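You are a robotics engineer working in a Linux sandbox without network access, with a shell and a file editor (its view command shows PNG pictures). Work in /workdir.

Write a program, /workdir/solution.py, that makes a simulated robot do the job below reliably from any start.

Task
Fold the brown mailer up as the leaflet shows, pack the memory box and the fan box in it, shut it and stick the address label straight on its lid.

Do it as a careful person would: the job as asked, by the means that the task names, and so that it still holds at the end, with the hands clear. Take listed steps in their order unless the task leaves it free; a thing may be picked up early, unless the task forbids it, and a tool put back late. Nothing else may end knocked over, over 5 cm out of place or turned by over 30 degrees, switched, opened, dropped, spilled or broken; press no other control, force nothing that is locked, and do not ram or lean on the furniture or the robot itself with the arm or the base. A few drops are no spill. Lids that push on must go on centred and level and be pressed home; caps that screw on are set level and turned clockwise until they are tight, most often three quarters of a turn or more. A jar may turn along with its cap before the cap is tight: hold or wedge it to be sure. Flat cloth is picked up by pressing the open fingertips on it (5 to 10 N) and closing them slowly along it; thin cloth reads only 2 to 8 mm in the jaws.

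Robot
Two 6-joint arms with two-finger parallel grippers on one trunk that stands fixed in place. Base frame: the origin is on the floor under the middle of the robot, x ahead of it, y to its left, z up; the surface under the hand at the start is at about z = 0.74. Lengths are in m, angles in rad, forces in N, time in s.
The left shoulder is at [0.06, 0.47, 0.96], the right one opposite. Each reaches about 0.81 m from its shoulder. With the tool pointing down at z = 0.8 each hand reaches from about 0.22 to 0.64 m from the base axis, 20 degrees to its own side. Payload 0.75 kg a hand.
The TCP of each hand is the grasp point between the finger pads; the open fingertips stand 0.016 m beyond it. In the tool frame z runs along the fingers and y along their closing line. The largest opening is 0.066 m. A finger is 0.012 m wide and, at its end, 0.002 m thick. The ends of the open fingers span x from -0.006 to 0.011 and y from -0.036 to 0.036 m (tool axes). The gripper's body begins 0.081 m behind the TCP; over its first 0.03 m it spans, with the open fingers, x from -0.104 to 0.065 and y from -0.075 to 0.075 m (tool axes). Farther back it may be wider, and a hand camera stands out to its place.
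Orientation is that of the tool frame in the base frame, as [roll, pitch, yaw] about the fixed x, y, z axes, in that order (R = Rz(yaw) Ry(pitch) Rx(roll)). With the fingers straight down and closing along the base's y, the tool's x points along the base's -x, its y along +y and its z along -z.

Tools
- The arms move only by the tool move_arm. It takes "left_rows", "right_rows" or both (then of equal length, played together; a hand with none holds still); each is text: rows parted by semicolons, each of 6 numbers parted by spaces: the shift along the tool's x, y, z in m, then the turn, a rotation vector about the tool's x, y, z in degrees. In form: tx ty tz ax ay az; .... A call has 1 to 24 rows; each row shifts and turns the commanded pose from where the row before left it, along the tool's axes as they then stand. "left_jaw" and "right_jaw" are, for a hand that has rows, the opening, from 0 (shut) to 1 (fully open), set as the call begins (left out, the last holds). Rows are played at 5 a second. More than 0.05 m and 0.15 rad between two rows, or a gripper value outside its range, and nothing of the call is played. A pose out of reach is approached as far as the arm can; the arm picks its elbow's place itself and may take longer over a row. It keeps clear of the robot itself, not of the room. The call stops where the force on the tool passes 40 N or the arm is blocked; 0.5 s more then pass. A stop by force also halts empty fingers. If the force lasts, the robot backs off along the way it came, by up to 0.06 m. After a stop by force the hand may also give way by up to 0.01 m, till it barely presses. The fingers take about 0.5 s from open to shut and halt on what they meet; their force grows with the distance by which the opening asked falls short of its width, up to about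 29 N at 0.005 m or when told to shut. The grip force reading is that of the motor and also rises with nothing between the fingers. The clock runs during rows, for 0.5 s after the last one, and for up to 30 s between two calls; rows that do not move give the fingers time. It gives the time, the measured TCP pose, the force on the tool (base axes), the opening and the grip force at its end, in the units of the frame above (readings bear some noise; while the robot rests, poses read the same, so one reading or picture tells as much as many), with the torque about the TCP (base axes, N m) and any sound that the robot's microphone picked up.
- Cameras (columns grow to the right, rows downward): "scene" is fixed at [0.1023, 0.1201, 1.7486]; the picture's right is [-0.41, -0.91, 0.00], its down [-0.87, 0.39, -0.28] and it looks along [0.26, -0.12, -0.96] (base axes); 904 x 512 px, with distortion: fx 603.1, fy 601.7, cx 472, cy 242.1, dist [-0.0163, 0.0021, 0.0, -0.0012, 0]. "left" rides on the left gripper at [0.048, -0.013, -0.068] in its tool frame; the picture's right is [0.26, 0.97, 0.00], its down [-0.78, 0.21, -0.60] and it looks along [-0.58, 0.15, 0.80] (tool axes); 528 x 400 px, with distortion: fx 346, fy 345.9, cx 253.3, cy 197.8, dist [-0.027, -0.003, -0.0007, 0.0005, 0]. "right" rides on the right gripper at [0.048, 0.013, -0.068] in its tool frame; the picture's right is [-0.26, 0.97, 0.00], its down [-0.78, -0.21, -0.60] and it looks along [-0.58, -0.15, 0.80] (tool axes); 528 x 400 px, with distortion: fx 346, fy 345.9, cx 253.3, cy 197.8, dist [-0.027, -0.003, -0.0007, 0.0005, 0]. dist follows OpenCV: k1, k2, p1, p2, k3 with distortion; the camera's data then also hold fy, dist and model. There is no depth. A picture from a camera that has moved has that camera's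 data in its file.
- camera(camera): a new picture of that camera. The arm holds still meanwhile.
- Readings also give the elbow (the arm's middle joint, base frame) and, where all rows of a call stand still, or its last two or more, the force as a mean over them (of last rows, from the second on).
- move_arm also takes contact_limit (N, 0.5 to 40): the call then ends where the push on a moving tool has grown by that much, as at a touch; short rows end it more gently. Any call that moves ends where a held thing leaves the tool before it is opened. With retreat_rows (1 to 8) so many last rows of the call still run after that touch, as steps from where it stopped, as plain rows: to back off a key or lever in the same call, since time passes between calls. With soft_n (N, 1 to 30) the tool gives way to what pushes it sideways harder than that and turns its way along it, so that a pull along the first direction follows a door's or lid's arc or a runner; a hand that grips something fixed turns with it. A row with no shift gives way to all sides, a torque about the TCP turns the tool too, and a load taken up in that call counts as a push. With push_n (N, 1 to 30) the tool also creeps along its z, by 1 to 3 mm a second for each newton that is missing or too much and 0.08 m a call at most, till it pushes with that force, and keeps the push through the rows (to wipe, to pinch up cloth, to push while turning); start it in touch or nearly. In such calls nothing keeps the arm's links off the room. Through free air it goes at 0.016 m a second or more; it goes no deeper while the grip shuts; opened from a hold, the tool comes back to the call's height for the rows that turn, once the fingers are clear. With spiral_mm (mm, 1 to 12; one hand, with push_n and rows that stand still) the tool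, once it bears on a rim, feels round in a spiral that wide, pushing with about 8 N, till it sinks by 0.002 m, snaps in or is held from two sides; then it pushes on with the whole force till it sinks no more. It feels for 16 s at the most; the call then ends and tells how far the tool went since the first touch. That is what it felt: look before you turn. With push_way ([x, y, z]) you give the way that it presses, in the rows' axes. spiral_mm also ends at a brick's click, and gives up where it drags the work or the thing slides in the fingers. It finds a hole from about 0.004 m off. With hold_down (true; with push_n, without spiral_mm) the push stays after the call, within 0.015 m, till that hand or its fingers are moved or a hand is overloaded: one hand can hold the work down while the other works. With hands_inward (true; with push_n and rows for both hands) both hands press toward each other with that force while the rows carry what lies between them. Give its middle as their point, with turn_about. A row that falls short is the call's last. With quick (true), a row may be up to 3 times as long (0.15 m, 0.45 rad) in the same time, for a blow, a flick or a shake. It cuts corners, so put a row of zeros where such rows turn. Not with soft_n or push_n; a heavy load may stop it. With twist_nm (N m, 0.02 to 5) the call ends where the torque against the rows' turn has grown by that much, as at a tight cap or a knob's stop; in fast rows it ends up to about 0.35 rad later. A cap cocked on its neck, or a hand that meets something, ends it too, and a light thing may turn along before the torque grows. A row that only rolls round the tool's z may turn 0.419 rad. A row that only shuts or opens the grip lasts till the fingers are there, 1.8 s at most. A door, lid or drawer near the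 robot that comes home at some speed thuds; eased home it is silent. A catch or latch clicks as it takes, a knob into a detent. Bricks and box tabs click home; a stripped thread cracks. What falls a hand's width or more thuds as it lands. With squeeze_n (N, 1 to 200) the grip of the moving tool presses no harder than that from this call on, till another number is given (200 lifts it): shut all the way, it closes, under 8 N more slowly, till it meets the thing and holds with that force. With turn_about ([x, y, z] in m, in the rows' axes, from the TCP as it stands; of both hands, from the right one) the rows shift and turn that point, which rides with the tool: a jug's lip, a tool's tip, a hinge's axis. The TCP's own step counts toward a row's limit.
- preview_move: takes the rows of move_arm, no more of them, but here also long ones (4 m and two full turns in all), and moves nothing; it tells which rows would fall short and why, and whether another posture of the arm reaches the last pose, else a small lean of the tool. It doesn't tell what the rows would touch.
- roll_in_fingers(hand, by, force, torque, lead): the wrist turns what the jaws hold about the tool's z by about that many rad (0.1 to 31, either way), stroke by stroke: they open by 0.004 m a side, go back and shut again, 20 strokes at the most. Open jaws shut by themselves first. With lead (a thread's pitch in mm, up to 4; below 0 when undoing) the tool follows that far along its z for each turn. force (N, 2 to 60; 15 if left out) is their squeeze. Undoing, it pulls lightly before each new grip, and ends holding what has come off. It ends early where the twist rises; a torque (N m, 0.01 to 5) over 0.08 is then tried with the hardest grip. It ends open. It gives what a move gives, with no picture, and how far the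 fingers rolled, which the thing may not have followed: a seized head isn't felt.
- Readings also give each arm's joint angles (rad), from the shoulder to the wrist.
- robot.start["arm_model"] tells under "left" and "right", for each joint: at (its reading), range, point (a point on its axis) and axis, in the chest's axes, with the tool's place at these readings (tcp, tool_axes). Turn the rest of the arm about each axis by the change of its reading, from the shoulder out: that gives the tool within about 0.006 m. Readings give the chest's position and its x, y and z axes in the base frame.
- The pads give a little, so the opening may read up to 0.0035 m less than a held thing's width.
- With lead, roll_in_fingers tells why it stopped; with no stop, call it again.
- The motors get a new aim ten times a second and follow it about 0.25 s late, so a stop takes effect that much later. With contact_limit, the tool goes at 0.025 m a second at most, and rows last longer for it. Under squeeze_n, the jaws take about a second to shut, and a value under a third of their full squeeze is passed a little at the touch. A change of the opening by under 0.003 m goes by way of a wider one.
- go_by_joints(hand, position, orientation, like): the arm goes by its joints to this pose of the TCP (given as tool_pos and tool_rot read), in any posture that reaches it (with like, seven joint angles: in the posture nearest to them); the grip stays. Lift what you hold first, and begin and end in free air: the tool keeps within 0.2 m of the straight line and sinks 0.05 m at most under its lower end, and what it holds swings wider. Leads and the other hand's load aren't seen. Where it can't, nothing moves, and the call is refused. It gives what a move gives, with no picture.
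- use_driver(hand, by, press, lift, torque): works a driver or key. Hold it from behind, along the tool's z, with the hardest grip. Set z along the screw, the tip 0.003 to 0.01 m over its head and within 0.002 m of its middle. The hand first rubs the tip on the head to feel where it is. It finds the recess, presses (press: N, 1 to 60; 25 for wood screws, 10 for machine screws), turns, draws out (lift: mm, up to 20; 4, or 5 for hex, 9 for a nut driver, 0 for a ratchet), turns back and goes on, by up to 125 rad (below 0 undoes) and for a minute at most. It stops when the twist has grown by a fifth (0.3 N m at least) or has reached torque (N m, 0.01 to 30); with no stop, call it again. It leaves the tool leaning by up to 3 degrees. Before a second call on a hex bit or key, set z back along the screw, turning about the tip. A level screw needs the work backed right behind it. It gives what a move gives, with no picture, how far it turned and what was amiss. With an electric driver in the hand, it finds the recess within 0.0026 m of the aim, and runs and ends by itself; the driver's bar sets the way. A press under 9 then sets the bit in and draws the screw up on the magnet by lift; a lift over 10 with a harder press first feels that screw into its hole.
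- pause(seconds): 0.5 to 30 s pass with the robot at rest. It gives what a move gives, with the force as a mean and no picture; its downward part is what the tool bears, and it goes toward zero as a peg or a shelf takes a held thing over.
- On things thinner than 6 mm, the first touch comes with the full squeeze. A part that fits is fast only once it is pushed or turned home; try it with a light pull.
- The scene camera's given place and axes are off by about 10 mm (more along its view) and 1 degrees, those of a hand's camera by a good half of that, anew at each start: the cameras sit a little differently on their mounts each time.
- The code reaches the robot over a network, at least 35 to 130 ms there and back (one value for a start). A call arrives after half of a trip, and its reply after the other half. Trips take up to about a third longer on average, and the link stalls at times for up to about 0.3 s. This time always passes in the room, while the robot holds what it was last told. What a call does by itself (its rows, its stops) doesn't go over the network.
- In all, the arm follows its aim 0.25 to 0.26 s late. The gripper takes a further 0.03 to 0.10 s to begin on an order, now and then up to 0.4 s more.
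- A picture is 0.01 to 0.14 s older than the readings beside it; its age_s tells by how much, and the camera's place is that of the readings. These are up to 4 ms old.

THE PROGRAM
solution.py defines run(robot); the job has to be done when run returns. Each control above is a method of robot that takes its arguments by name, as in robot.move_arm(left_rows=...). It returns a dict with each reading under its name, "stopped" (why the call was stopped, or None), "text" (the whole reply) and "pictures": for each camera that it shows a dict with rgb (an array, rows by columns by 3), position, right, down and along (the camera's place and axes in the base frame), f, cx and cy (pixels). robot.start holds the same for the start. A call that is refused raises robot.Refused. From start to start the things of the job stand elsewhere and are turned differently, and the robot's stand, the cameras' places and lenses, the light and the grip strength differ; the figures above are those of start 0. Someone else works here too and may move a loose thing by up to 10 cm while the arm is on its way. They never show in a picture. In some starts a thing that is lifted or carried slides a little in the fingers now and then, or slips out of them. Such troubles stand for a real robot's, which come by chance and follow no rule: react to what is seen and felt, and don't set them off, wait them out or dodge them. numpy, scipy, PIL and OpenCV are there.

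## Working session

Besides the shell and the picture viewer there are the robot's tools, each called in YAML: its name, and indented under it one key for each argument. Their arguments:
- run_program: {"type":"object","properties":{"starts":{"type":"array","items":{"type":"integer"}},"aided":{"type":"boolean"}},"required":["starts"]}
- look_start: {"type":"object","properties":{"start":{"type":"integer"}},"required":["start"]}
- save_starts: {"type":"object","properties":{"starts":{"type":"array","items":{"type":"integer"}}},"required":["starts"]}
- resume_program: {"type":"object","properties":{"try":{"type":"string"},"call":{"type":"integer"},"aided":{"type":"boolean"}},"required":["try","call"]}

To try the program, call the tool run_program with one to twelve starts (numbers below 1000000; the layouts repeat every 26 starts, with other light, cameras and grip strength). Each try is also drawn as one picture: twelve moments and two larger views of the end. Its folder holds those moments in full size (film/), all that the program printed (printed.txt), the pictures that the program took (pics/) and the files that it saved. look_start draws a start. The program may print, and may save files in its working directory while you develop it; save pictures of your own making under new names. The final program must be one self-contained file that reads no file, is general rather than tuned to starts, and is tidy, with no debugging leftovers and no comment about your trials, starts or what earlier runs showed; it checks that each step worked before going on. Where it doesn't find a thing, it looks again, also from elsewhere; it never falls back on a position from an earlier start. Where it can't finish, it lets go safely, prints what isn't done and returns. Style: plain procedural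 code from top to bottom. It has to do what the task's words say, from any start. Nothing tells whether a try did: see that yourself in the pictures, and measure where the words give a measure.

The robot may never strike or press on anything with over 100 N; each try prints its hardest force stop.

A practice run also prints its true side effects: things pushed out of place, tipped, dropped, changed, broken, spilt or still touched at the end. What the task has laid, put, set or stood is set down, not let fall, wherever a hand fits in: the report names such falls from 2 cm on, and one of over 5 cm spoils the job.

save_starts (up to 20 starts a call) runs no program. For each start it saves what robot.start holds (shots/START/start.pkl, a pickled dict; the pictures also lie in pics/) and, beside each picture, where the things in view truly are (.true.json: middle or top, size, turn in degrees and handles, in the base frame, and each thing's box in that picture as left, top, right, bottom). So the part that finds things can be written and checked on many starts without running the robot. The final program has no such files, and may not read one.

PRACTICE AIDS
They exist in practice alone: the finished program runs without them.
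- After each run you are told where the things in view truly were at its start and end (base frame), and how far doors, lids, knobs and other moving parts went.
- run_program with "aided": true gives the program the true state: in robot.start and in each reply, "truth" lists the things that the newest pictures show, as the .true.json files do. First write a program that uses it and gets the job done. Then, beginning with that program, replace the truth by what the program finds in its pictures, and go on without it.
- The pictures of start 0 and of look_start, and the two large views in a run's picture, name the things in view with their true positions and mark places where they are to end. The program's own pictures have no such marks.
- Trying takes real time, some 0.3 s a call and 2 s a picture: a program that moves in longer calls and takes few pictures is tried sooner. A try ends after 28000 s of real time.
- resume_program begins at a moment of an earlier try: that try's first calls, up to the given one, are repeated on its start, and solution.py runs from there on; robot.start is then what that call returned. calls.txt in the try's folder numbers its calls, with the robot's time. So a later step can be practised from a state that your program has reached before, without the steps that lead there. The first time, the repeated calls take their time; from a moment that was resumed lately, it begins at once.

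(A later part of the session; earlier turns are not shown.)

```bash
cd /workdir/dev; cat part_2travel.py
```

```text
# ---------------------------------------------------------------- keeping clear

def skin(*spans):
    grid = np.stack(np.meshgrid(*[np.linspace(a, b, (b - a) // 17 + 2) for a, b in spans]), -1).reshape(-1, 3)
    return grid[np.any([np.isin(grid[:, i], span) for i, span in enumerate(spans)], axis=0)]


FINGER = np.array([(a * (5.2 + 0.34 * d), b * (2.3 + 0.26 * d), -d)
                   for d in np.linspace(0, 77, 8) for a in (-1, 0, 1) for b in (0, 1)])
HOUSING = np.vstack([skin((-18, 12), (-75, 75), (-127, -98)), skin((25, 62), (-31, 31), (-117, -83)),
                     skin((-119, -30), (-25, 25), (-157, -112)), skin((-33, 27), (-40, 40), (-240, -127))])
TUBE = solid(oblong(-22, 22, -25, 25), *range(-300, 1, 20))
PLATFORM_EDGE, PLATFORM_TOP = 175, 93


def arm_points(hand, q, gap):
    T = true_pose(hand, q)
    finger = FINGER + (0, gap / 2, 0)
    wrist = apply(T, (0, 0, -HAND - TIP[2, 3]))
    fore = about_z(SIDE[hand] * q[0]) @ about_y(q[1] + q[2])
    return np.vstack([apply(T, np.vstack([finger, finger * (1, -1, 1), HOUSING, arm[hand]['load']])), wrist + TUBE @ fore.T])


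def hull(points):
    return np.unique(ConvexHull(points).equations.round(5), axis=0)


def outside(points, planes):
    """How far points lie outside a convex body."""
    return (planes[:, :3] @ points.T + planes[:, 3:]).max(0)


BODIES = {name: hull(slab) for name, slab in SLABS.items()}

# Until the leaflet is found, the hands keep out of all the room where it can stand; left of the table they stay high.
obstacles = {'leaflet': hull(np.r_[solid(oblong(460, 900, -420, 200), 0), solid(oblong(595, 900, -420, 200), 270)]),
             'beyond': hull(solid(oblong(380, 900, 640, 900), 0, 120))}


def clearances(hand, joints, gap=66):
    """The room that is left between an arm at these joint angles and each thing around it."""
    points = np.vstack([arm_points(hand, q, gap) for q in joints])
    other = cKDTree(arm_points(OTHER[hand], arm[OTHER[hand]]['q'], 66))
    room = {'table': points[:, 2].min(),
            'platform': np.hypot(np.maximum(points[:, 0] - PLATFORM_EDGE, 0),
                                 np.maximum(points[:, 2] - PLATFORM_TOP, 0)).min() - 12,
            'arm': other.query(points[::3], distance_upper_bound=70)[0].min() - 35}
    points = points[points[:, 2] < max(300, room['table'] + 1)]
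    for name, planes in obstacles.items():
        room[name] = outside(points, planes).min()
    for name, planes in BODIES.items():
        room[name] = outside(points, planes @ inv(placed(name))).min() + 1.5
    return room


def ease(hand, poses, gap=66, touched=()):
    """The least of all margins, in degrees or mm, with which a hand goes through these poses."""
    joints = follow(hand, poses, posture(hand, *poses))
    if slack(joints) < 0:
        return slack(joints) - 100
    rooms = clearances(hand, joints, gap)
    return min(slack(joints), 3 * rooms.pop('table') + 25, *(rooms[name] for name in rooms if name not in touched))


def span(first, last):
    return np.abs((last - first) * [4, 4, 3, 2, 2, 1]).max()


def squared(waypoints):
    """The same way, but the wrist bends through straight while the other joints stand still."""
    way = [waypoints[0]]
    for a, b in zip(waypoints, waypoints[1:]):
        if a[4] * b[4] < 0:
            straight = a + (b - a) * a[4] / (a[4] - b[4])
            way += [straight + np.eye(6)[4] * 0.2 * np.sign(q[4]) for q in (a, b)]
        if span(a, b) > 1e-3 or len(way) == 1:
            way.append(b)
    return way


def clear_way(hand, waypoints, margin):
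    waypoints = squared(waypoints)
    joints = np.vstack([np.linspace(a, b, int(span(a, b) / 0.1) + 2) for a, b in zip(waypoints, waypoints[1:])])
    return allowed(joints) and all(room >= margin[name] for part in (joints[::4], joints)
                                   for name, room in clearances(hand, part).items())


def ways_out(hand, q):
    """Chains of joint angles that lead from a pose back along the fingers, then up and toward the shoulder."""
    chains = []
    for back in (0, 70):
        P = true_pose(hand, q) @ shift(0, 0, -back)
        for height, draw in [(0, 0)] + [(h, d) for h in (70, 130, 200, 280, 340) for d in (0, 0.2, 0.4)]:
            if draw or height == 0 or height > P[2, 3]:
                over = make(draw * (SHOULDER[hand] - P[:3, 3]) * (1, 1, 0) + max(0, height - P[2, 3]) * UP) @ P
                chain = np.clip(follow(hand, [P, over], q), LOW + 0.05, HIGH - 0.05)
                if chain[:, 2].min() > min(q[2] - 0.03, 1):
                    chains.append([q, *chain])
    return chains


def find_way(hand, start, goal):
    margin = {name: min(18, room - 3) for name, room in clearances(hand, [start, goal]).items()}
    chains = ways_out(hand, start), ways_out(hand, goal)
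    is_clear = lru_cache(maxsize=None)(lambda end, i: clear_way(hand, chains[end][i], margin))
    ways = sorted(((a + b[::-1], i, j) for i, a in enumerate(chains[0]) for j, b in enumerate(chains[1])),
                  key=lambda way: sum(map(span, way[0], way[0][1:])))
    open_ways = []
    for way, i, j in ways:
        if is_clear(0, i) and is_clear(1, j):
            open_ways.append(way)
            if (len(open_ways) < 60 or len(open_ways) % 7 == 0) and clear_way(hand, way[2:4], margin):
                return way
    for way in open_ways[::5]:
        for lean in (-0.3, -0.7):
            high = [np.r_[q[0], lean, 1.7, q[3:]] for q in way[2:4]]
            if clear_way(hand, [way[2], *high, way[3]], margin):
                return way[:3] + high + way[3:]
    raise Failed('the %s hand finds no free way' % hand)


def travel(hand, T, jaw=None, ahead=()):
    """Brings a hand through free air to a pose, over or around what stands in the way."""
    if not arm[hand]['exact']:
        reset(hand)
    goal = posture(hand, T, *ahead)
    for _ in range(3):
        way = squared(find_way(hand, arm[hand]['q'], goal))
        play({hand: np.array(way[1:])}, None if jaw is None else {hand: jaw}, {hand: 0 * UP})
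        if span(arm[hand]['q'], goal) < 0.1:
            return
    raise Failed('the %s wrist does not turn over' % hand)


PARKED = {L: tool((320, 500, 230), 180), R: tool((310, -360, 200), 200)}


def park(hand):
    if span(arm[hand]['q'], posture(hand, PARKED[hand])) > 0.2:
        travel(hand, PARKED[hand])


def back_off(hand):
    """Lets go, and draws the fingers back as far as the arm allows."""
    arm[hand]['load'] = np.zeros((0, 3))
    for _ in range(2):
        with suppress(Failed):
            arm[hand]['q'] = np.clip(arm[hand]['q'], LOW + 0.02, HIGH - 0.02)
            move(hand, aim(hand), aim(hand), jaw=width(hand) + 18, press=0 * UP, squeeze_n=200)
            ways = [above(behind(aim(hand), back), up) for back, up in ((70, 10), (40, 30), (10, 50))]
            move(hand, max(ways, key=lambda T: min(ease(hand, [T], 66, PANELS), 3)), step=12)
            return
```

```bash
cd /workdir/dev; cat part_3see.py part_4find.py
```

```text
# ---------------------------------------------------------------- seeing

def project(view, T, points):
    p = apply(T, points)
    return p[:, :2] / np.maximum(p[:, 2:], 8) @ view['lens'][:2, :2] + view['lens'][:2, 2]


def fill(image, pixels, value):
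    cv2.fillConvexPoly(image, cv2.convexHull(np.int32(np.rint(16 * pixels))), value, shift=4)


def camera(view, errors=None):
    return true_pose(view['hand'], view['q'], errors) @ mount(view['hand'], errors)


def develop(hand, picture):
    """A picture as warmth (red over blue) and whiteness, both as logarithms, and where no arm hides it."""
    lens = np.array([[picture['f'], 0, picture['cx']], [0, picture['fy'], picture['cy']], [0, 0, 1]])
    rgb = cv2.undistort(np.float32(picture['rgb']), lens, np.array(picture['dist'], float))
    red, _, blue = cv2.split(np.log(cv2.GaussianBlur(rgb, (0, 0), 0.7) + 2))
    view = {'hand': hand, 'lens': lens, 'colour': np.dstack([red - blue, np.minimum(red, blue)]),
            'q': backward(hand, stated_pose(picture) @ inv(arm[hand]['mount']), read_joints(hand))}
    seen = np.ones(red.shape, np.uint8)
    for sign in (1, -1):
        fill(seen, project(view, inv(mount(hand)), (FINGER + (0, width(hand) / 2, 0)) * (1, sign, 1)), 0)
    other = apply(inv(camera(view)), arm_points(OTHER[hand], read_joints(OTHER[hand]), width(OTHER[hand])))
    for pixel, depth in zip(project(view, np.eye(4), other), other[:, 2]):
        if depth > 30:
            cv2.circle(seen, (int(pixel[0]), int(pixel[1])), int(12 * lens[0, 0] / depth), 0, -1)
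    margin = 21 if 'warmth' in mailer else 41
    view['seen'] = np.float32(cv2.erode(seen, np.ones((margin, margin), np.uint8)))
    return view


# How things look from above: the height of their top, the likeness that counts as finding them,
# and patches with their warmth and whiteness over those of the table.
LOOKS = {
    'blank': (3, 0, [(outline, 0.5, 0) for *_, outline in PANELS.values()]),
    'leaflet': (0, 0.3, [(oblong(-210, 210, 0, 70), 0, 0.4)]),
    'memory box': (17, 0.5, [(oblong(-70, 70, -10, 23), -1.4, -1.2), (oblong(-70, 70, -23, -10), 0, 0.3),
                        (oblong(-62, 26, 1, 12), -0.7, -0.4)]),
    'fan box': (22, 0.5, [(oblong(-47.5, -35, -26, 26), 1.8, -1.5), (oblong(-35, 47.5, -26, 26), 0.1, 0.6)]),
    'feeder': (75, 0.45, [(oblong(-58, 58, -31, 83), 0, -0.6), (oblong(-38, 38, -57, 57), 0, 0.7),
                    (oblong(-26, 26, -46, -24), 0, 0.2)]),
    'label': (0, 0.4, [(oblong(-38, 38, -57, 57), -0.5, 0.7)])}


def contrast(colour, seen):
    def blur(image):
        return cv2.GaussianBlur(image, (0, 0), 2.5)

    seen = np.dstack([seen, seen])
    return np.tanh((colour - blur(colour * seen) / (blur(seen) + 1e-4)) * np.float32([4, 6])) * seen


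def match(views, name, near, reach, turns, cell):
    """Slides and turns a thing's look over the views, laid flat around a pose. Gives the likeness and the pose."""
    height, _, patches = LOOKS[name]
    r = int(max(np.hypot(*corner) for outline, *_ in patches for corner in outline) / cell) + 6
    n = r + int(reach / cell)
    drawing = np.zeros((10 * r + 5, 10 * r + 5, 2), np.float32)
    for outline, *colour in patches:
        fill(drawing, 5 * (np.array(outline) / cell + r) + 2, colour)
    drawing = cv2.resize(drawing, (2 * r + 1,) * 2, interpolation=cv2.INTER_AREA)
    drawing = contrast(drawing, np.ones_like(drawing[..., 0]))
    flat, count = 0, 0
    for view in views:
        warp = view['lens'] @ (inv(camera(view)) @ near @ shift(-n * cell, -n * cell, height))[:3, [0, 1, 3]]
        colour, seen = (cv2.warpPerspective(view[key], warp * (cell, cell, 1), (2 * n + 1,) * 2,
                                            flags=cv2.WARP_INVERSE_MAP + cv2.INTER_LINEAR) for key in ('colour', 'seen'))
        seen = np.float32(seen > 0.99)
        flat, count = flat + contrast(colour, seen), count + seen
    flat /= np.maximum(count, 1)[..., None]
    found = []
    for angle in turns:
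        turned = cv2.warpAffine(drawing, cv2.getRotationMatrix2D((r, r), -float(angle), 1), (2 * r + 1,) * 2)
        _, score, _, place = cv2.minMaxLoc(cv2.matchTemplate(flat, turned, cv2.TM_CCORR))
        found.append((score / np.linalg.norm(turned) / np.linalg.norm(drawing), *(np.array(place) + r - n) * cell, angle))
    score, *place = max(found)
    return score, near @ spot(*place)


def search(views, name, near, reach, swing=180):
    score, rough = match(views, name, near, reach, np.arange(-swing, swing + 1, 6), 3)
    return score, match(views, name, rough, 9, np.arange(-6, 6.1, 0.5), 1)[1]


def rim(outline):
    """Points along a panel's edges, with the way that leads out of it."""
    points = []
    for a, b in zip(solid(outline, 0), np.roll(solid(outline, 0), -1, 0)):
        points += [(a + t * unit(b - a), np.cross(unit(b - a), UP)) for t in np.arange(2, np.linalg.norm(b - a) - 1, 4)]
    return np.array([(p, out) for p, out in points if abs(p[0]) < 233 or not 18 < abs(p[1]) < 41]).transpose(1, 0, 2)


RIMS = {name: rim(outline) for name, (*_, outline) in PANELS.items()}


def silhouette(view, T, angles):
    mask = np.zeros_like(view['seen'])
    for name in PANELS:
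        fill(mask, project(view, T @ panel(angles, name), SLABS[name]), 1)
    return mask


def sample(image, pixels, order=1):
    return map_coordinates(image, [pixels[..., 1], pixels[..., 0]], order=order)


def edges(view, T, angles, reach):
    """Pairs points on the outline of the mailer, at T in the camera's frame, with the strongest edge of card nearby."""
    mask, pairs = silhouette(view, T, angles), []
    steps = np.arange(-reach - 1.5, reach + 1.6, 0.25)
    view['sought'] = 0
    for name, (points, out) in RIMS.items():
        P = T @ panel(angles, name)
        across = (project(view, P, points + np.cross(UP, out)) - project(view, P, points)) @ [[0, -1], [1, 0]]
        across /= np.linalg.norm(across, axis=1)[:, None] + 1e-9
        across, points = np.r_[across, -across], np.r_[points, points]
        upper = ((project(view, P, points + UP) - project(view, P, points)) * across).sum(1) > 0
        points = points + 3 * UP * upper[:, None]
        pixels = project(view, P, points)[:, None]
        free = ((sample(mask, pixels + across[:, None] * [[2.5], [5]], 0).max(1) == 0)
                & (sample(view['seen'], pixels + across[:, None] * steps[[0, -1], None], 0).min(1) > 0))
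        points, across = points[free], across[free]
        lines = pixels[free] + across[:, None] * steps[:, None]
        warmth = sample(view['colour'][..., 0], lines)
        drop = warmth[:, :-12] - warmth[:, 12:] + warmth[:, 3:-9] - warmth[:, 9:-3]
        good = drop.max(1) > 0.2
        pairs.append((name, points[good], across[good], lines[good, 6 + drop[good].argmax(1)]))
        view['sought'] += len(points)
    return pairs


def misfit(view, T, angles, pairs):
    return np.concatenate([((project(view, T @ panel(angles, name), points) - found) * across).sum(1)
                           for name, points, across, found in pairs])


# ---------------------------------------------------------------- choosing where to look from

dice = np.random.default_rng(0)


def gaze(hand, eye, ray, roll):
    """The hand's pose with its camera at eye and the ray in the part of the picture that the fingers leave free."""
    C = tool(eye, roll, np.degrees(np.arccos(-unit(ray)[2])), heading(ray))
    return C @ turn((1, 0, 0), -8) @ turn((0, 1, 0), 3 * SIDE[hand]) @ inv(mount(hand))


def in_sight(hand, T, points):
    p = apply(inv(T @ mount(hand)), points)
    x, y = (p[:, :2] / np.maximum(p[:, 2:], 1)).T
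    return np.mean((np.abs(x) < 0.7) & (np.abs(y) < 0.54) & ((y < -0.22 - 0.25 * SIDE[hand] * x) | (np.abs(x) < 0.27)))


def viewpoints(hand, points, distances, tilt, count):
    """Poses in free air, with their joint angles, from which most of the points can be seen."""
    target, found = (points.min(0) + points.max(0)) / 2, []
    lean, toward = tilt * dice.random(30000) ** 0.6, dice.uniform(0, 360, 30000)
    eyes = target + np.c_[sin(lean) * cos(toward), sin(lean) * sin(toward), cos(lean)] * dice.uniform(*distances, (30000, 1))
    for eye in eyes[np.linalg.norm(eyes - SHOULDER[hand], axis=1) < 660][:3000]:
        T = gaze(hand, eye, target - eye, dice.uniform(0, 360))
        q = joints_for(hand, T, np.array([0, 0, 1.4, 0, 1.4, 0]))
        if slack(q[None]) > 10 and q[4] > 0.3 and T[2, 3] > 120:
            found.append((in_sight(hand, T, points) + 0.2 * dice.random(), T, q))
            if len(found) == 4 * count:
                break
    found.sort(key=lambda entry: -entry[0])
    return list(islice(((T, q) for _, T, q in found if min(clearances(hand, [q]).values()) > 30), count))


def picture(hand):
    wait(0.5)
    return develop(hand, now['robot'].camera(camera=hand)['pictures'][hand])


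def view_from(hand, T):
    travel(hand, T, 66)
    return picture(hand)


def view_of(hand, points, distances, tilt):
    for lean in (0, 15, 30, 45):
        options = viewpoints(hand, points, np.add(distances, (0, 2 * lean)), tilt + lean, 10)
        if options:
            return view_from(hand, min(options, key=lambda option: span(option[1], arm[hand]['q']))[0])
    raise Failed('the %s hand finds no place to look from' % hand)


# ---------------------------------------------------------------- following the mailer

def shrunk(view):
    """A view at a third of its size, with how much each pixel speaks for card."""
    card = np.clip((0.22 - np.abs(view['colour'][..., 0] - mailer['warmth'])) / 0.08, -1, 1) * view['seen']
    small = {key: cv2.blur(image, (3, 3))[::3, ::3].copy() for key, image in (('card', card), ('seen', view['seen']))}
    return dict(small, lens=view['lens'] / [[3], [3], [1]], inverse=inv(camera(view)))


def state_of(x):
    return mailer['pose'] @ spot(*x[:3]), {name: creases[name] + change for name, change in zip(PANELS, x[3:])}


def changes(loose):
    return np.eye(3 + len(PANELS))[[0, 1, 2] + [3 + list(PANELS).index(name) for name in loose]] * np.r_[
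        1, 1, 0.5, np.full(len(PANELS), 1.5)]


def rough_fit(views, loose, starts):
    """The change of the mailer's place and loose creases with which it covers the most card in the views."""
    views, moves = [shrunk(view) for view in views], changes(loose)

    @lru_cache(maxsize=None)
    def overlap(*x):
        M, angles = state_of(x)
        return sum(np.vdot(silhouette(view, view['inverse'] @ M, angles), view['card'])
                   for view in views) - 0.3 * np.abs(x[3:]).sum()

    def best(options):
        return max(options, key=lambda x: overlap(*x))

    def scan(x):
        for change in moves[3:]:
            x = best(x + change * k for k in range(-96, 97, 6))
        return x

    def climb(x):
        for step in (24, 12, 6, 3):
            for _ in range(8):
                last = x
                for change in step * moves:
                    x = best([x, x + change, x - change])
                if x is last:
                    break
        return x

    return climb(scan(best([climb(scan(starts[0])), *map(climb, starts)])))


def track(views, loose, far=False):
    """Fits the mailer to the views; gives the share of its outline that agrees with them, its pose and its angles."""
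    starts = [np.zeros(3 + len(PANELS))]
    starts += [np.r_[dice.uniform(-90, 90, 2), yaw, np.zeros(len(PANELS))] for yaw in range(-180, 180, 30) if far]
    x = rough_fit(views, loose, starts)
    spread = np.r_[300, 300, 300, [25 if name in loose else 1.5 for name in PANELS]]
    first, inverses = x, [inv(camera(view)) for view in views]
    for reach in (9, 5, 3, 2):
        def residuals(x):
            M, angles = state_of(x)
            return np.concatenate([misfit(view, C @ M, angles, found) for view, C, found in zip(views, inverses, pairs)])

        M, angles = state_of(x)
        pairs = [edges(view, C @ M, angles, reach) for view, C in zip(views, inverses)]
        x = least_squares(lambda x: np.r_[residuals(x), (x - first) / spread], x, loss='soft_l1', f_scale=reach / 6,
                          max_nfev=5).x
    return np.sum(np.abs(residuals(x)) < 1.5) / (30 + sum(view['sought'] for view in views)), *state_of(x)


def telling_views(loose):
    """Two poses, well apart, from which changes of the mailer's place and loose creases alter its outline most."""
    points = np.vstack([apply(placed(name), SLABS[name]) for name in PANELS])
    distance = 150 + 0.45 * np.linalg.norm(np.ptp(points, axis=0))
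    options, gains, rays = viewpoints(L, points, (distance - 80, distance + 20), 45, 30), [], []
    if len(options) < 2:
        raise Failed('there is no place to look at the mailer from')
    for T, _ in options:
        masks = [silhouette(mailer['frame'], inv(T @ mount(L)) @ M, angles) * mailer['frame']['seen']
                 for M, angles in map(state_of, [np.zeros(3 + len(PANELS)), *(6 * changes(loose))])]
        gains.append(np.array([np.abs(mask - masks[0]).sum() for mask in masks[1:]]))
        rays.append((T @ mount(L))[:3, 2])

    def worth(pair):
        i, j = pair
        way = span(arm[L]['q'], options[i][1]) + span(options[i][1], options[j][1])
        return np.log(gains[i] + gains[j] + 8).sum() + 3 * min(np.linalg.norm(rays[i] - rays[j]), 0.7) - 0.12 * way

    return [options[i][0] for i in max(permutations(range(len(options)), 2), key=worth)]


def look(*loose):
    """Brings the mailer's pose and creases up to date; the loose ones may be anywhere."""
    for attempt, enough in enumerate((0.6, 0.55, 0.45, 0.35)):
        agreement, pose, angles = track([view_from(L, T) for T in telling_views(loose)], loose, attempt > 0)
        if agreement > enough:
            mailer['pose'] = pose
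            creases.update(angles)
            return
        loose = list(dict.fromkeys([*loose, 'back', 'front', 'left outer', 'right outer']))
    raise Failed('the mailer is not seen')


# ---------------------------------------------------------------- learning the arms' errors on the flat blank

SPREAD = np.array([5] * 3 + [0.01] * 3 + [0.04] * 6 + [4] * 3 + [0.005] * 2)


def sight(view):
    """Finds the camera's pose over the blank from one picture, with weights that tell how sure it is."""
    def moved(x):
        return make(C[:3, 3] + x[:3], spin(x[3:] / 200) @ C[:3, :3])

    C = inv(match([view], 'blank', mailer['pose'], 90, np.arange(-12, 13, 3), 6)[1]) @ camera(view)
    for reach in (20, 16, 12, 7, 4, 3, 2):
        pairs = edges(view, inv(C), FLAT, reach)
        fit = least_squares(lambda x: np.r_[misfit(view, inv(moved(x)), FLAT, pairs), x * reach / 90], np.zeros(6),
                            loss='soft_l1', f_scale=reach / 8, max_nfev=12)
        C = moved(fit.x)
    doubt = 4 * np.linalg.inv(fit.jac.T @ fit.jac) + 0.04 * np.eye(6)
    view.update(over=C, weights=np.linalg.cholesky(np.linalg.inv(doubt)).T)
    log('%d/%d' % (np.sum(np.abs(fit.fun) < 1), view['sought']), end=' '); keep('sight', [view])
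    return np.sum(np.abs(fit.fun) < 1) > max(70, 0.6 * view['sought'])


def fit_errors(views):
    """Takes on the arms' errors and the blank's pose that agree best with the sightings; tells how far each is off."""
    def residuals(x):
        errors, M = {L: x[3:20] * SPREAD, R: x[20:] * SPREAD}, inv(mailer['pose'] @ spot(*x[:3]))
        parts = [x[:3] / 200, x[3:]]
        for view in views:
            C = M @ camera(view, errors[view['hand']])
            parts.append(view['weights'] @ np.r_[(C - view['over'])[:3, 3], 200 * spin_of(C @ inv(view['over']))])
        return np.concatenate(parts)

    fit = least_squares(residuals, np.r_[0, 0, 0, arm[L]['errors'] / SPREAD, arm[R]['errors'] / SPREAD], max_nfev=12)
    arm[L]['errors'], arm[R]['errors'] = fit.x[3:20] * SPREAD, fit.x[20:] * SPREAD
    mailer['pose'] = mailer['pose'] @ spot(*fit.x[:3])
    return np.linalg.norm(fit.fun[37:].reshape(-1, 6), axis=1)


def varied_views(hand, count):
    """Poses that show much of the blank, with the joints as unlike as can be; the steepest view comes first."""
    options = viewpoints(hand, apply(mailer['pose'], np.vstack(list(SLABS.values()))), (330, 500 if hand == L else 680), 55, 90)
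    if not options:
        raise Failed('the %s hand finds no place to look at the blank from' % hand)
    joints = np.array([q for _, q in options]) * (2, 2, 2, 1.5, 1.5, 0.7)
    chosen = [np.argmin([(T @ mount(hand))[2, 2] for T, _ in options])]
    while len(chosen) < count:
        chosen.append(np.linalg.norm(joints[:, None] - joints[chosen], axis=2).min(1).argmax())
    return [options[i][0] for i in chosen[:1] + sorted(chosen[1:], key=lambda i: joints[i, 5])]


def area(x, y, half):
    return solid([(x + a, y + b) for a in np.linspace(-half, half, 5) for b in np.linspace(-half, half, 5)], 0)


def find_blank():
    views = []
    for x, y in ((430, 320), (430, 200), (430, 450), (540, 320), (330, 320), (430, 60)):
        views.append(view_of(L, area(x, y, 260), (470, 540), 15))
        for chosen in (views[-1:], views):
            mailer['pose'] = match(chosen, 'blank', spot(420, 300, 0), 300, np.arange(0, 360, 4), 8)[1]
            if sight(views[-1]):
                fit_errors(views[-1:])
                return
    raise Failed('the blank is not seen')


def calibrate():
    for _ in range(3):
        park(R)
        find_blank()
        views = []
        for hand in (L, R):
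            park(OTHER[hand])
            for T in varied_views(hand, 10):
                view = view_from(hand, T)
                if sight(view):
                    views.append(view)
                    if sum(view['hand'] == hand for view in views) < 3:
                        fit_errors(views)
        while min(sum(view['hand'] == hand for view in views) for hand in arm) >= 7:
            off = fit_errors(views)
            log('  off', off)
            if off.max() < 7:
                inside = silhouette(views[0], inv(views[0]['over']), FLAT) * views[0]['seen'] > 0
                mailer['warmth'] = np.median(views[0]['colour'][inside, 0])
                mailer['frame'] = shrunk(views[3])
                return
            views.pop(off.argmax())
    raise Failed('the pictures of the blank do not agree')


# ---------------------------------------------------------------- finding the other things

BOXES = ('memory box', 'fan box')
SHAPES = {'memory box': skin((-70, 70), (-23, 23), (0, 17)),
          'fan box': skin((-48, 48), (-26, 26), (0, 22)),
          'feeder': skin((-60, 60), (-33, 85), (0, 75)),
          'leaflet': np.r_[solid(oblong(-210, 210, 0, 195), 0), solid(oblong(-210, 210, 130, 195), 265)]}
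things = {}


def note(name, pose):
    things[name] = pose
    obstacles[name] = hull(apply(pose, SHAPES[name]))


def survey(*names):
    """Looks over the table beside the mailer until all these things are found."""
    names = list(names)
    for places in ([(R, 440, 40), (R, 430, -120), (R, 410, -290)], [(L, 440, 100), (L, 430, 260), (L, 400, 450)],
                   [(R, 330, 0), (R, 520, -100), (R, 330, -220), (R, 480, -380)]):
        park(OTHER[places[0][0]])
        views = [view_of(hand, area(x, y, 170), (380, 450), 15) for hand, x, y in places]
        for name in names[:]:
            score, pose = search(views, name, spot(440, places[1][2], -90), 360, 18 if name == 'leaflet' else 180)
            seen_thing(name, score, pose, views)
            if score > LOOKS[name][1]:
                note(name, pose)
                names.remove(name)
        if not names:
            return
    raise Failed('not found: ' + ', '.join(names))


def locate(hand, name):
    """Looks straight down on a thing; tells whether it still lies where it was thought to."""
    view = view_of(hand, apply(things[name], 1.3 * SHAPES[name]), (230, 280), 8)
    score, pose = search([view], name, things[name], 40, 30)
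    seen_thing(name, score, pose, [view])
    if score > LOOKS[name][1]:
        before = things[name]
        note(name, pose)
        return np.linalg.norm((pose - before)[:3, 3]) < 25
    survey(name)
    return False


def find_things():
    survey(*SHAPES)
    corners = [apply(things[name], SHAPES[name]) for name in SHAPES] + [apply(placed(name), SLABS[name]) for name in PANELS]
    things['table'] = hull(solid(np.vstack(corners)[:, :2], -500, 500))
```

```bash
cd /workdir/dev; cat part_5erect.py part_7shut.py part_9run.py; cat b; cat dbg.py
```

```text
# ---------------------------------------------------------------- folding the tray

def start_flap(name, edge, length, roll, angle, skew=0):
    """Raises a flat flap: one finger bears on it by the crease while the other clamps its free edge."""
    out = PANELS[name][2]
    way = np.array([cos(out), sin(out), 0])
    M, edge = mailer['pose'], np.array([*edge, 5 * sin(abs(skew))])
    inward = -M[:3, :3] @ way

    def at(gap, tilt, a=0):
        hand = turn(np.cross(way, UP), tilt, edge) @ turn(way, skew, edge) @ tool(edge - 33 * way, roll)
        return M @ make(gap * way) @ turn(np.cross(way, UP), a, edge - length * way + 1.5 * UP) @ hand

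    travel(L, above(at(5, -6), 25), 66)
    move(L, above(at(5, -6), 6), step=10)
    move(L, above(at(5, -6), -0.7), step=3)
    tell('down' + tips(L), [L])
    settle(L, above(at(-2, -6), -0.3), 1.2, (1, 1, 0))
    tell('slid' + tips(L), [L])
    move(L, at(-2, -2.2), angle=2, press=2 * inward - 3 * UP)
    move(L, at(-2, -2.2), at(-2, -2.2), press=5 * inward - 22 * UP)
    tell('pressed' + tips(L), [L])
    grip(L, 50, squeeze_n=9)
    tell('pinched' + tips(L) + ' g%.1f' % now['reply']['left_grip_force'], [L])
    move(L, *[at(-2, -2.2, a) for a in np.linspace(3, angle, 9)], press=-10 * UP)
    tell('raised', [L])
    wait(3)
    tell('waited', [L])
    move(L, aim(L), aim(L), jaw=66, squeeze_n=200, press=0 * UP)
    move(L, behind(aim(L), 35))


def catch(name, edge, length, roll, tilt, twist=0):
    """Takes hold of a half-raised flap from above; the closing jaws draw it up into line with the hand."""
    out = PANELS[name][2]
    way, edge = np.array([cos(out), sin(out), 0]), np.array([*edge, 0])
    depth = 19 / cos(tilt)

    def over(a):
        askew = 90 - tilt - a
        gap = (depth * sin(askew) + 3) / cos(askew)
        rim = apply(turn(np.cross(way, UP), a, edge - length * way + 1.5 * UP), edge)
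        return (mailer['pose'] @ tool(rim, roll, tilt, out + 180) @ shift(0, sin(out - roll) * gap / 2, depth)
                @ turn((0, 1, 0), twist))

    first = max(slope(name), 20)
    opening = (depth * sin(90 - tilt - first) + 3) / cos(90 - tilt - first) + 18
    travel(L, above(behind(over(first), 35), 10), opening)
    move(L, behind(over(first), 30), over(first), step=10)
    tell('closing', [L])
    move(L, *[over(a) for a in np.linspace(first, 90 - tilt, 8)], jaw=0)
    tell('caught', [L])


def slope(name):
    return np.degrees(np.arccos(np.clip(panel(creases, name)[2, 2], -1, 1)))


def carry(*places):
    hold = inv(mailer['pose']) @ aim(L)
    stops = [mailer['pose'], *places]
    move(L, *[T @ hold for A, B in zip(stops, stops[1:]) for T in between(A, B, 12, 4)])
    mailer['pose'] = places[-1]
    tell('carried', [L])


def move_tray(*places, roll=180):
    hold = mailer['pose'] @ crease('front', 86) @ bite(-35, -95, 90, 1 if roll == 180 else -1)
    travel(L, behind(hold, 55), 56)
    move(L, hold, step=15)
    grip(L, 0)
    carry(*places)
    grip(L, 20)
    move(L, behind(aim(L), 60))


def crease_front(place):
    catch('front', (-35, -124.5), 68, 180, 25)
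    hold = inv(mailer['pose'] @ crease('front', 65)) @ aim(L)

    def swing(*angles):
        move(L, *[mailer['pose'] @ crease('front', a) @ hold for a in angles])
        tell('crease', [L])

    swing(*np.linspace(70, 90, 5))
    carry(place)
    swing(*np.linspace(95, 151, 12))
    wait(9)
    swing(*np.linspace(143, 87, 11))
    grip(L, 20)
    move(L, behind(aim(L), 45))
    creases['front'] = 88


def start_back(place):
    """Tips the floor up by the left flap, so that the table folds the back wall."""
    catch('left inner', (-234, -15), 69, -90, 35, -28)
    carry(place)
    hold = inv(place) @ aim(L)
    path = [above(place @ crease('back', -a) @ hold, 3) for a in np.linspace(0, 76, 14)]
    move(L, *path)
    tell('pitched', [L])
    wait(6)
    move(L, *path[::-1], place @ hold)
    hold_down((203, -10, 6))
    grip(L, 24)
    move(L, behind(aim(L), 50))
    creases.update({'back': 40, 'left inner': 30})


def hold_down(point, gap=66):
    p = apply(mailer['pose'], point)
    way = heading(p - SHOULDER[R])
    T = max((tool(p, way + 180, tilt, way) for tilt in ((25, 33, 42) if p[2] < 30 else (64, 69, 74))),
            key=lambda T: slack(posture(R, T)[None]))
    if clearances(R, [posture(R, T)])['arm'] < 20:
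        travel(L, tool((330, 480, 190), 180))
    travel(R, above(T, 30), gap)
    move(R, T, step=8)
    bear(R, 18)


def let_up():
    move(R, above(aim(R), 25), step=8, press=0 * UP)
    move(R, behind(aim(R), 100))
    travel(R, tool((290, -130, 170), -120))


def push_over(name, lead, edge, state, roll, gap, lean=0):
    """The hand's pose for pushing a flap by its edge with the back of a finger."""
    out = PANELS[lead][2]
    way = np.array([cos(out), sin(out), 0])
    P = panel({**creases, **state}, name)
    slope = max(104.5, sum(state.values()))
    tip = apply(P, (*edge, 0)) - 20 * (cos(slope) * way + sin(slope) * UP)
    return mailer['pose'] @ tool(tip + (2.3 + gap / 2) * way, roll, lean, 0)


def crease_back():
    def at(a):
        return push_over('left wing', 'back', (-116, 216.5), {'back': a}, 0, 0, 18)

    def on(u, v, a):
        return mailer['pose'] @ tool(apply(crease('back', a), (u, v, 0)) + (0, 2.3, 0), 0, 18, 0)

    first = creases['back']
    travel(L, mailer['pose'] @ shift(0, 12, 40) @ inv(mailer['pose']) @ at(first), 0)
    move(L, above(aim(L), -40))
    move(L, *[at(a) for a in np.linspace(first, 142, 20)])
    tell('back', [L, R])
    move(L, on(-70, 175, 142), on(-50, 117, 143), step=12)
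    move(L, on(-50, 117, 147), step=2, press=-3 * UP)
    tell('back', [L, R])
    wait(10)
    tell('waited', [L, R])
    move(L, on(-50, 117, 140), step=3, press=0 * UP)
    move(L, on(-70, 175, 140), at(140), step=20)
    move(L, *[at(a) for a in np.linspace(135, 72, 10)])
    creases['back'] = 88
    move(L, behind(aim(L), 50))


# For each ear and wing: the point that is pushed, and the hand's tilt, heading and roll at each of
# the SWING angles, such that only the fingertips touch the card.
SWING = (-28, 18, 62, 105, 146)
PUSHES = {
    'left front ear': ((-133, -74), (36, 39, 41, 43, 48), (72, 58, 40, 20, 0), (235, 222, 207, 192, 176)),
    'left back ear': ((-133, 74), (43, 45, 43, 42, 41), (-56, -35, -10, 8, 24), (150, 160, 172, 187, 200)),
    'right front ear': ((133, -74), (22, 36, 40, 40, 48), (125, 162, 165, 165, 178), (60, 60, 60, 60, 70)),
    'right back ear': ((133, 74), (50, 50, 50, 48, 41), (225, 210, 180, 150, 123), (160, 138, 102, 82, 80)),
    'left wing': ((-130, 188), (40, 42, 50, 60, 70), (-30, -30, -28, -15, 0), (300, 300, 303, 320, 340)),
    'right wing': ((130, 188), (78, 78, 78, 78, 78), (210, 210, 208, 195, 180), (320, 320, 317, 300, 280))}


def push_round(name, angle):
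    """Pushes an ear or a wing so far past square that it springs back to square."""
    point, *hand = PUSHES[name]

    def at(a):
        tip = apply(panel({**creases, 'front': 90, 'back': 90, name: a}, name), (*point, -4))
        tilt, toward, roll = (np.interp(a, SWING, values) for values in hand)
        return mailer['pose'] @ tool(tip, roll, tilt, toward)

    path = [at(a) for a in np.linspace(creases[name] - 14, angle, 20)]
    travel(L, behind(path[0], 60), 0, path)
    move(L, *path, step=15)
    tell(name, [L])
    wait(8)
    move(L, *[at(a) for a in np.linspace(angle, 68, 8)])
    move(L, behind(aim(L), 70))
    creases[name] = 87


def right_walls(side):
    """Nudges the front and back walls upright, so that their ears lie low enough for the side to roll over them."""
    s, M = SIDE[side], mailer['pose']
    for wall, path in (('back', [tool((s * 128, v, 140), 90 - s * 15, 25, 90 + 90 * s) for v in (112, 52)]),
                       ('front', [tool((s * 60, v, 52), 90 - s * 90) for v in (-98, -61)])):
        travel(L, behind(M @ path[0], 45), 0)
        move(L, *[M @ T for T in path], M @ path[1], step=9)
        tell('nudged back %.0f' % back_angle(), [L])
        move(L, M @ path[0], behind(M @ path[0], 45))
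        creases[wall] = 88


def side_angles(side, lift, curl):
    top = max(0, curl - 40) * 9 / 14
    return {**creases, side + ' outer': lift, side + ' top': top, side + ' inner': curl - top}


def raise_side(side):
    s, inner = SIDE[side], side + ' inner'
    catch(inner, (s * 234, s * 15), 69, s * 90, 35, -28)
    hold = inv(mailer['pose'] @ panel(side_angles(side, 0, 55), inner)) @ aim(L)

    def swing(*stages):
        move(L, *[mailer['pose'] @ T for T in folding(inner, hold, *[side_angles(side, *stage) for stage in stages])])
        tell('swung', [L])

    swing((0, 55), (45, 60))
    swing((45, 60), (90, 40))
    wait(7)
    swing((90, 40), (55, 35))
    grip(L, 24)
    move(L, behind(aim(L), 40))
    creases.update(side_angles(side, 52, 35))


def roll_side(side):
    """Pushes the inner wall over, then down close to its fold; forks the double wall and draws the tabs down."""
    s, M = SIDE[side], mailer['pose']

    def fork(u, z):
        return M @ tool((s * u, 0, z), 90, 12, 90)

    def against(lift):
        steep = max(104.5, lift + curl)
        u, _, z = apply(panel({**creases, side + ' outer': lift}, side + ' inner'), (s * 234, 0, 0))
        return fork(s * u - 30 * cos(steep) + 21.3, z - 30 * sin(steep))

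    first, curl = creases[side + ' outer'] - 9, creases[side + ' top'] + creases[side + ' inner']
    travel(L, behind(against(first), 50), 38)
    move(L, *[against(lift) for lift in np.linspace(first, 90, 10)], step=12)
    tell('upright', [L])
    move(L, fork(86, 98), fork(93, 80), fork(96, 62), step=4)
    tell('top', [L])
    move(L, fork(77, 54), fork(77, 21), step=4)
    tell('forked', [L])
    move(L, fork(90, 23), step=3, jaw=0)
    grip(L, 0)
    tell('pinched', [L])
    grip(L, 0, squeeze_n=12)
    move(L, fork(90, 14), step=2, press=-14 * UP)
    tell('drawn', [L])
    move(L, aim(L), aim(L), jaw=22, squeeze_n=200, press=0 * UP)
    move(L, behind(aim(L), 80))
    creases.update(side_angles(side, 90, 180))


def take_wall(side):
    hold = mailer['pose'] @ tool((SIDE[side] * 90, -8, 45), 90, 10, 90)
    travel(L, behind(hold, 45), 30)
    move(L, hold, step=12)
    grip(L, 0)


def leave_wall():
    grip(L, 26)
    move(L, behind(aim(L), 50))


def carry_by_wall(side, *places):
    take_wall(side)
    carry(*[above(T, 4) for T in (mailer['pose'], *places)], places[-1])
    leave_wall()


def tip_over(place):
    """Stands the tray on its open side, so that the table folds that side's outer wall."""
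    home = mailer['pose']
    take_wall(L)
    carry(place)
    M = place
    path = [above(M @ crease('right outer', -a) @ inv(M) @ aim(L), 2 + a / 8) for a in np.linspace(0, 93, 17)]
    move(L, *path)
    tell('tipped', [L])
    wait(7)
    move(L, *path[::-1], above(path[0], -2))
    carry(home)
    leave_wall()
    creases['right outer'] = 48


# ---------------------------------------------------------------- shutting the lid

def fold_wing(side):
    """One open finger pushes the wing round; then the jaws pinch it against the lid."""
    s, name = SIDE[side], side + ' wing'
    lid = placed('lid') @ inv(panel({**FLAT, 'back': 90}, 'lid'))

    def at(u, v):
        toward = 90 + s * np.interp(u, (70, 125), (90, 120))
        tilt = np.interp(u, (45, 125), (62, 40 if side == L else 70))
        return lid @ tool((s * u, v, 128), toward, tilt, toward) @ shift(0, s * 33, 0)

    path = [at(82 + 46 * cos(a) + 4 * sin(a), 56.5 - 46 * sin(a) + 6 * cos(a))
            for a in np.linspace(min(creases[name], 90) - 16, 90, 11)] + [at(u, 14.5) for u in (70, 55, 37)]
    travel(L, behind(path[0], 40), 66, path)
    move(L, *path, step=12)
    tell(name, [L])
    grip(L, 20)
    tell(name, [L])
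    wait(8)
    grip(L, 66)
    move(L, behind(aim(L), 95), step=15)
    creases[name] = 95


def crease_tuck():
    def poses(hold, first, last):
        return [mailer['pose'] @ T for T in folding('tuck', hold, {**creases, 'tuck': first}, {'tuck': last})]

    holds = [bite(-56, 277, toward, up) for toward in (-20, -32, -45) for up in (1, -1)]
    hold = max(holds, key=lambda hold: ease(L, poses(hold, 0, 100)[::6], 3, PANELS))
    path = poses(hold, 0, 100)
    travel(L, behind(path[0], 55), 40, path)
    move(L, path[0], step=12)
    grip(L, 0)
    tell('tuck held', [L])
    move(L, *path)
    tell('tuck bent', [L])
    wait(7)
    move(L, *poses(hold, 100, 58))
    grip(L, 16)
    move(L, behind(aim(L), 55))
    creases['tuck'] = 58


def shut_lid():
    """One open finger keeps the tuck flap bent in while the other presses the lid down."""
    M = mailer['pose']

    def at(lid, tuck):
        tip = apply(panel({**creases, 'lid': lid, 'tuck': tuck}, 'tuck'), (-25, 271, 0))
        lean = max(-5, lid - np.degrees(np.arccos((37 * sin(tuck) + 2) / 57)))
        return M @ tool(tip, 180, lean, 90) @ shift(0, 28.5, 0)

    stages = [(creases['lid'], creases['tuck'] - 8), (15, 72), (42, 82), (50, 100), (55, 114), (68, 110)]
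    travel(L, above(at(*stages[0]), 30), 57)
    for a, b in zip(stages, stages[1:]):
        move(L, *[at(*stage) for stage in np.linspace(a, b, 6)], step=12)
        tell(b, [L])
        if b[0] > 45:
            settle(L, at(*b), 3)
            tell(b, [L])
    snap(L); snap(R); mark('tucked')
    move(L, M @ tool((-25, -10, 70), 180, -8, 90) @ shift(0, -28.5, 0), step=3, angle=3)
    tell('down', [L])
    bear(L, 8)
    tell('down', [L])
    wait(8)
    let_up()
    move(L, above(aim(L), 40), step=5, press=0 * UP)
    creases.update({'lid': 90, 'tuck': 90, 'left wing': 90, 'right wing': 90})

def probe():
    for n in LOOKS: LOOKS[n] = (LOOKS[n][0], 0, LOOKS[n][2])
    find_things()
    for n in SHAPES:
        if TNAME.get(n, n) in now.get('T', {}): note(n, true_thing(TNAME.get(n, n)) @ shift(0, -96 * (n == 'leaflet'), 0))
        elif n == 'leaflet': note(n, spot(470, -20, -90))
    for n in ('feeder', *BOXES):
        h = L if things[n][1, 3] > 0 else R
        park(OTHER[h]); locate(h, n)
    park(R); look()

STEPS = [(calibrate, 'finding the mailer'), (probe, 'finding the boxes and the label')]
#!/bin/bash
# b <last step|-> [mark run...]: builds solution.py for practice
cd /workdir; cat dev/core.py dev/part_*.py dev/dbg.py > solution.py; echo "LAST = '$1'" >> solution.py
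python3 - "$2" "$3" >> solution.py <<'P'
import sys,glob,base64,zlib,pickle,os
if sys.argv[1]:
    f=sorted(glob.glob(f'runs/{sys.argv[2]}/state_{sys.argv[1]}.pkl'),key=len)[0]; b=open(f,'rb').read(); print('STATE =',base64.b64encode(zlib.compress(b)))
    ck=pickle.loads(b)[1]['clock']; rows=[l.split() for l in open(os.path.dirname(f)+'/calls.txt')]; rows=[r for r in rows if r[0].isdigit()]
    print(f,'counter',pickle.loads(b)[1]['calls'],'clock',ck,sorted(rows,key=lambda r:abs(float(r[1])-ck))[:2],file=sys.stderr)
else: print('STATE = None')
P
python3 -c "import ast;ast.parse(open('solution.py').read())"; date +%T

import pickle, copy, base64, zlib, time, traceback
np.set_printoptions(precision=1, suppress=True, linewidth=250)
MOCK = False; DATA = []; OVERRIDE = True
def log(*a, **k):
    with open('log.txt', 'a') as f: print(*a, file=f, **k)
def fmt(v): return '(' + ','.join('%.0f' % a for a in v) + ')'
def xyw(T): return '(%.1f,%.1f,%.1f)' % (*T[:2, 3], heading(T[:, 0]))
def short(n): return ''.join(w[0] for w in n.split())
def tell(tag='', hands=(L,)):
    M = inv(mailer['pose'])
    log(f"  #{now.get('calls',0)} {tag}", *[f"{h[0]}{fmt((M @ where(h))[:3,3])}e{fmt(M[:3,:3] @ (where(h) - aim(h))[:3,3])}F{fmt(M[:3,:3] @ force(h))}w{width(h):.1f}" for h in hands])
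def tips(h):
    T = inv(mailer['pose']) @ where(h); return ' tips z %.1f %.1f' % tuple(apply(T, [(0, -width(h) / 2, 0), (0, width(h) / 2, 0)])[:, 2])
def snap(c): return now['robot'].camera(camera=c)
class Counted:
    def __init__(self, robot): self.robot = robot; self.start = robot.start; self.Refused = robot.Refused
    def __getattr__(self, name):
        def call(**k):
            r = getattr(self.robot, name)(**k); now['calls'] = now.get('calls', 0) + 1; now['clock'] = r.get('clock', now.get('clock'))
            for t in r.get('truth') or []: now.setdefault('T', {})[t['name']] = dict(t, at=now['calls'])
            odd = {a: str(v)[:110] for a, v in r.items() if not a.startswith(('left_', 'right_', 'chest', 'stops so', 'stopped in')) and 'allow a turn' not in a and a not in ('text', 'clock', 'pictures', 'truth') and v}
            if odd and name != 'camera': log('  !!', now['calls'], odd)
            return r
        return call
_develop = develop
def develop(hand, picture):
    v = _develop(hand, picture); v['call'] = now.get('calls'); v['pic'] = {k: x for k, x in picture.items() if k != 'rgb'}
    v['reply'] = {k: x for k, x in now['reply'].items() if k.startswith(('left_', 'right_'))}; now['shots'] = now.get('shots', 0) + 1
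    if not MOCK: v['png'] = cv2.imencode('.png', picture['rgb'])[1]
    return v
def keep(kind, views, **k):
    if MOCK: return
    with open('data.pkl', 'ab') as f:
        pickle.dump(dict(k, kind=kind, views=[{a: v[a] for a in ('hand', 'call', 'pic', 'reply', 'png')} if not v.get('kept') else {'call': v['call']} for v in views], arm=arm, T=now.get('T'), G=now.get('G'), calls=now['calls'],
                         mailer={a: b for a, b in mailer.items() if a != 'frame'}, creases=creases, things=things), f)
    for v in views: v['kept'] = True
def true_thing(n):
    t = now['T'][n]; return now.get('G', np.eye(4)) @ spot(t['centre'][0] * 1000, t['centre'][1] * 1000, t['yaw'])
def gauge():
    if 'T' not in now: return
    A, B = [], []
    for n, (_, p, out, o) in PANELS.items():
        t = now['T'].get('brown mailer ' + TRUE.get(n, n))
        if t and 'ear' not in n and 'wing' not in n: A.append((*p, 0)); B.append(np.array(t['pivot'][:2]) * 1000)
    M = true_thing('brown mailer'); x = least_squares(lambda x: (apply(M @ spot(*x), A)[:, :2] - B).ravel(), np.zeros(3)).x
    now['G'] = mailer['pose'] @ inv(M @ spot(*x)); log('gauge', xyw(inv(M @ spot(*x)) @ mailer['pose']), x)
TRUE = {'front': 'front wall', 'back': 'back wall', 'tuck': 'tuck flap'}
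for s in SIDE: TRUE.update({s + ' outer': s + ' outer wall', s + ' inner': s + ' inner wall', s + ' top': s + ' wall top', s + ' wing': s + ' lid wing'})
TNAME = {'feeder': 'address label', 'label': 'address label', 'leaflet': 'mailer leaflet'}
def seen_thing(name, score, pose, views):
    n = TNAME.get(name, name); keep('thing', views, name=name, score=score, pose=pose)
    log('  seen', name, '%.2f' % score, xyw(pose), *(['err', xyw(inv(true_thing(n) @ shift(0, -96 * (name == 'leaflet'), 0)) @ pose)] if n in now.get('T', {}) else []))
_track = track
def track(views, loose, far=False):
    t0 = time.process_time(); a, P, A = _track(views, loose, far); t0 = time.process_time() - t0; TA = {}; D = None
    if 'T' in now:
        TA = {n: t['now'] for n in PANELS for t in [now['T'].get('brown mailer ' + TRUE.get(n, n))] if t and t['at'] >= views[0]['call']}; M = true_thing('brown mailer'); D = inv(M) @ P
    keep('track', views, loose=loose, TA=TA, found=(a, P, A))
    bad = D is not None and (np.hypot(*D[:2, 3]) > 5 or abs(heading(D[:, 0])) > 3 or any(abs(TA[n] - A[n]) > 12 for n in TA) or a < .6)
    log(f"#{now['calls']} look %.2f %.1fs" % (a, t0), 'moved', xyw(inv(mailer['pose']) @ P), *(['err', xyw(D), 'tilt', now['T']['brown mailer']['tilt']] if D is not None else []),
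        *['%s=%.0f' % (short(n), A[n]) + ('/%.0f' % TA[n] if n in TA else '') for n in PANELS if n in loose or abs(TA.get(n, A[n]) - A[n]) > 4 or abs(A[n] - creases[n]) > 4], 'BAD' * bool(bad))
    return (1, M, {**creases, **{n: A[n] for n in loose}, **TA}) if bad and OVERRIDE else (a, P, A)
_play = play
def play(joints, *a, **k):
    for h, Q in joints.items():
        for q in Q:
            if not allowed(q): log('NOT ALLOWED', h, true_pose(h, q)[:3, 3], np.degrees(q)); break
    return _play(joints, *a, **k)
_travel = travel
def travel(hand, T, *a, **k):
    try: return _travel(hand, T, *a, **k)
    except Failed as e:
        q0, q1 = arm[hand]['q'], posture(hand, T); log('NOWAY', e, np.degrees(q0).round(), np.degrees(q1).round(), [{n: round(float(v)) for n, v in clearances(hand, [q]).items() if v < 25} for q in (q0, q1)]); raise
def mark(name):
    now.setdefault('marks', []).append(name); wait(0.5)
    pickle.dump((arm, {k: v for k, v in now.items() if k not in ('robot',)}, mailer, creases, things, obstacles), open(f'state_{name}.pkl', 'wb')); log('MARK', name, now['calls'], 'clock %.0f cpu %.0f pics' % (now['clock'], time.process_time()), now.get('shots'))
def run(robot):
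    begin(Counted(robot))
    if STATE:
        a, n, *rest = pickle.loads(zlib.decompress(base64.b64decode(STATE)))
        for h in arm: arm[h].update(a[h])
        now.update(n)
        for d, e in zip((mailer, creases, things, obstacles), rest): d.update(e)
    for step, _ in STEPS:
        if step.__name__ in now.get('marks', []): continue
        try: step()
        except Exception:
            log(''.join(traceback.format_exc().splitlines(True)[3:])[-1500:]); print('FAILED', step.__name__)
            if MOCK: raise
            snap('scene'); return
        if step.__name__ == 'calibrate': gauge(); log(*[arm[h]['errors'] / SPREAD for h in arm], mailer['warmth'])
        mark(step.__name__)
        if step.__name__ == LAST: break
```

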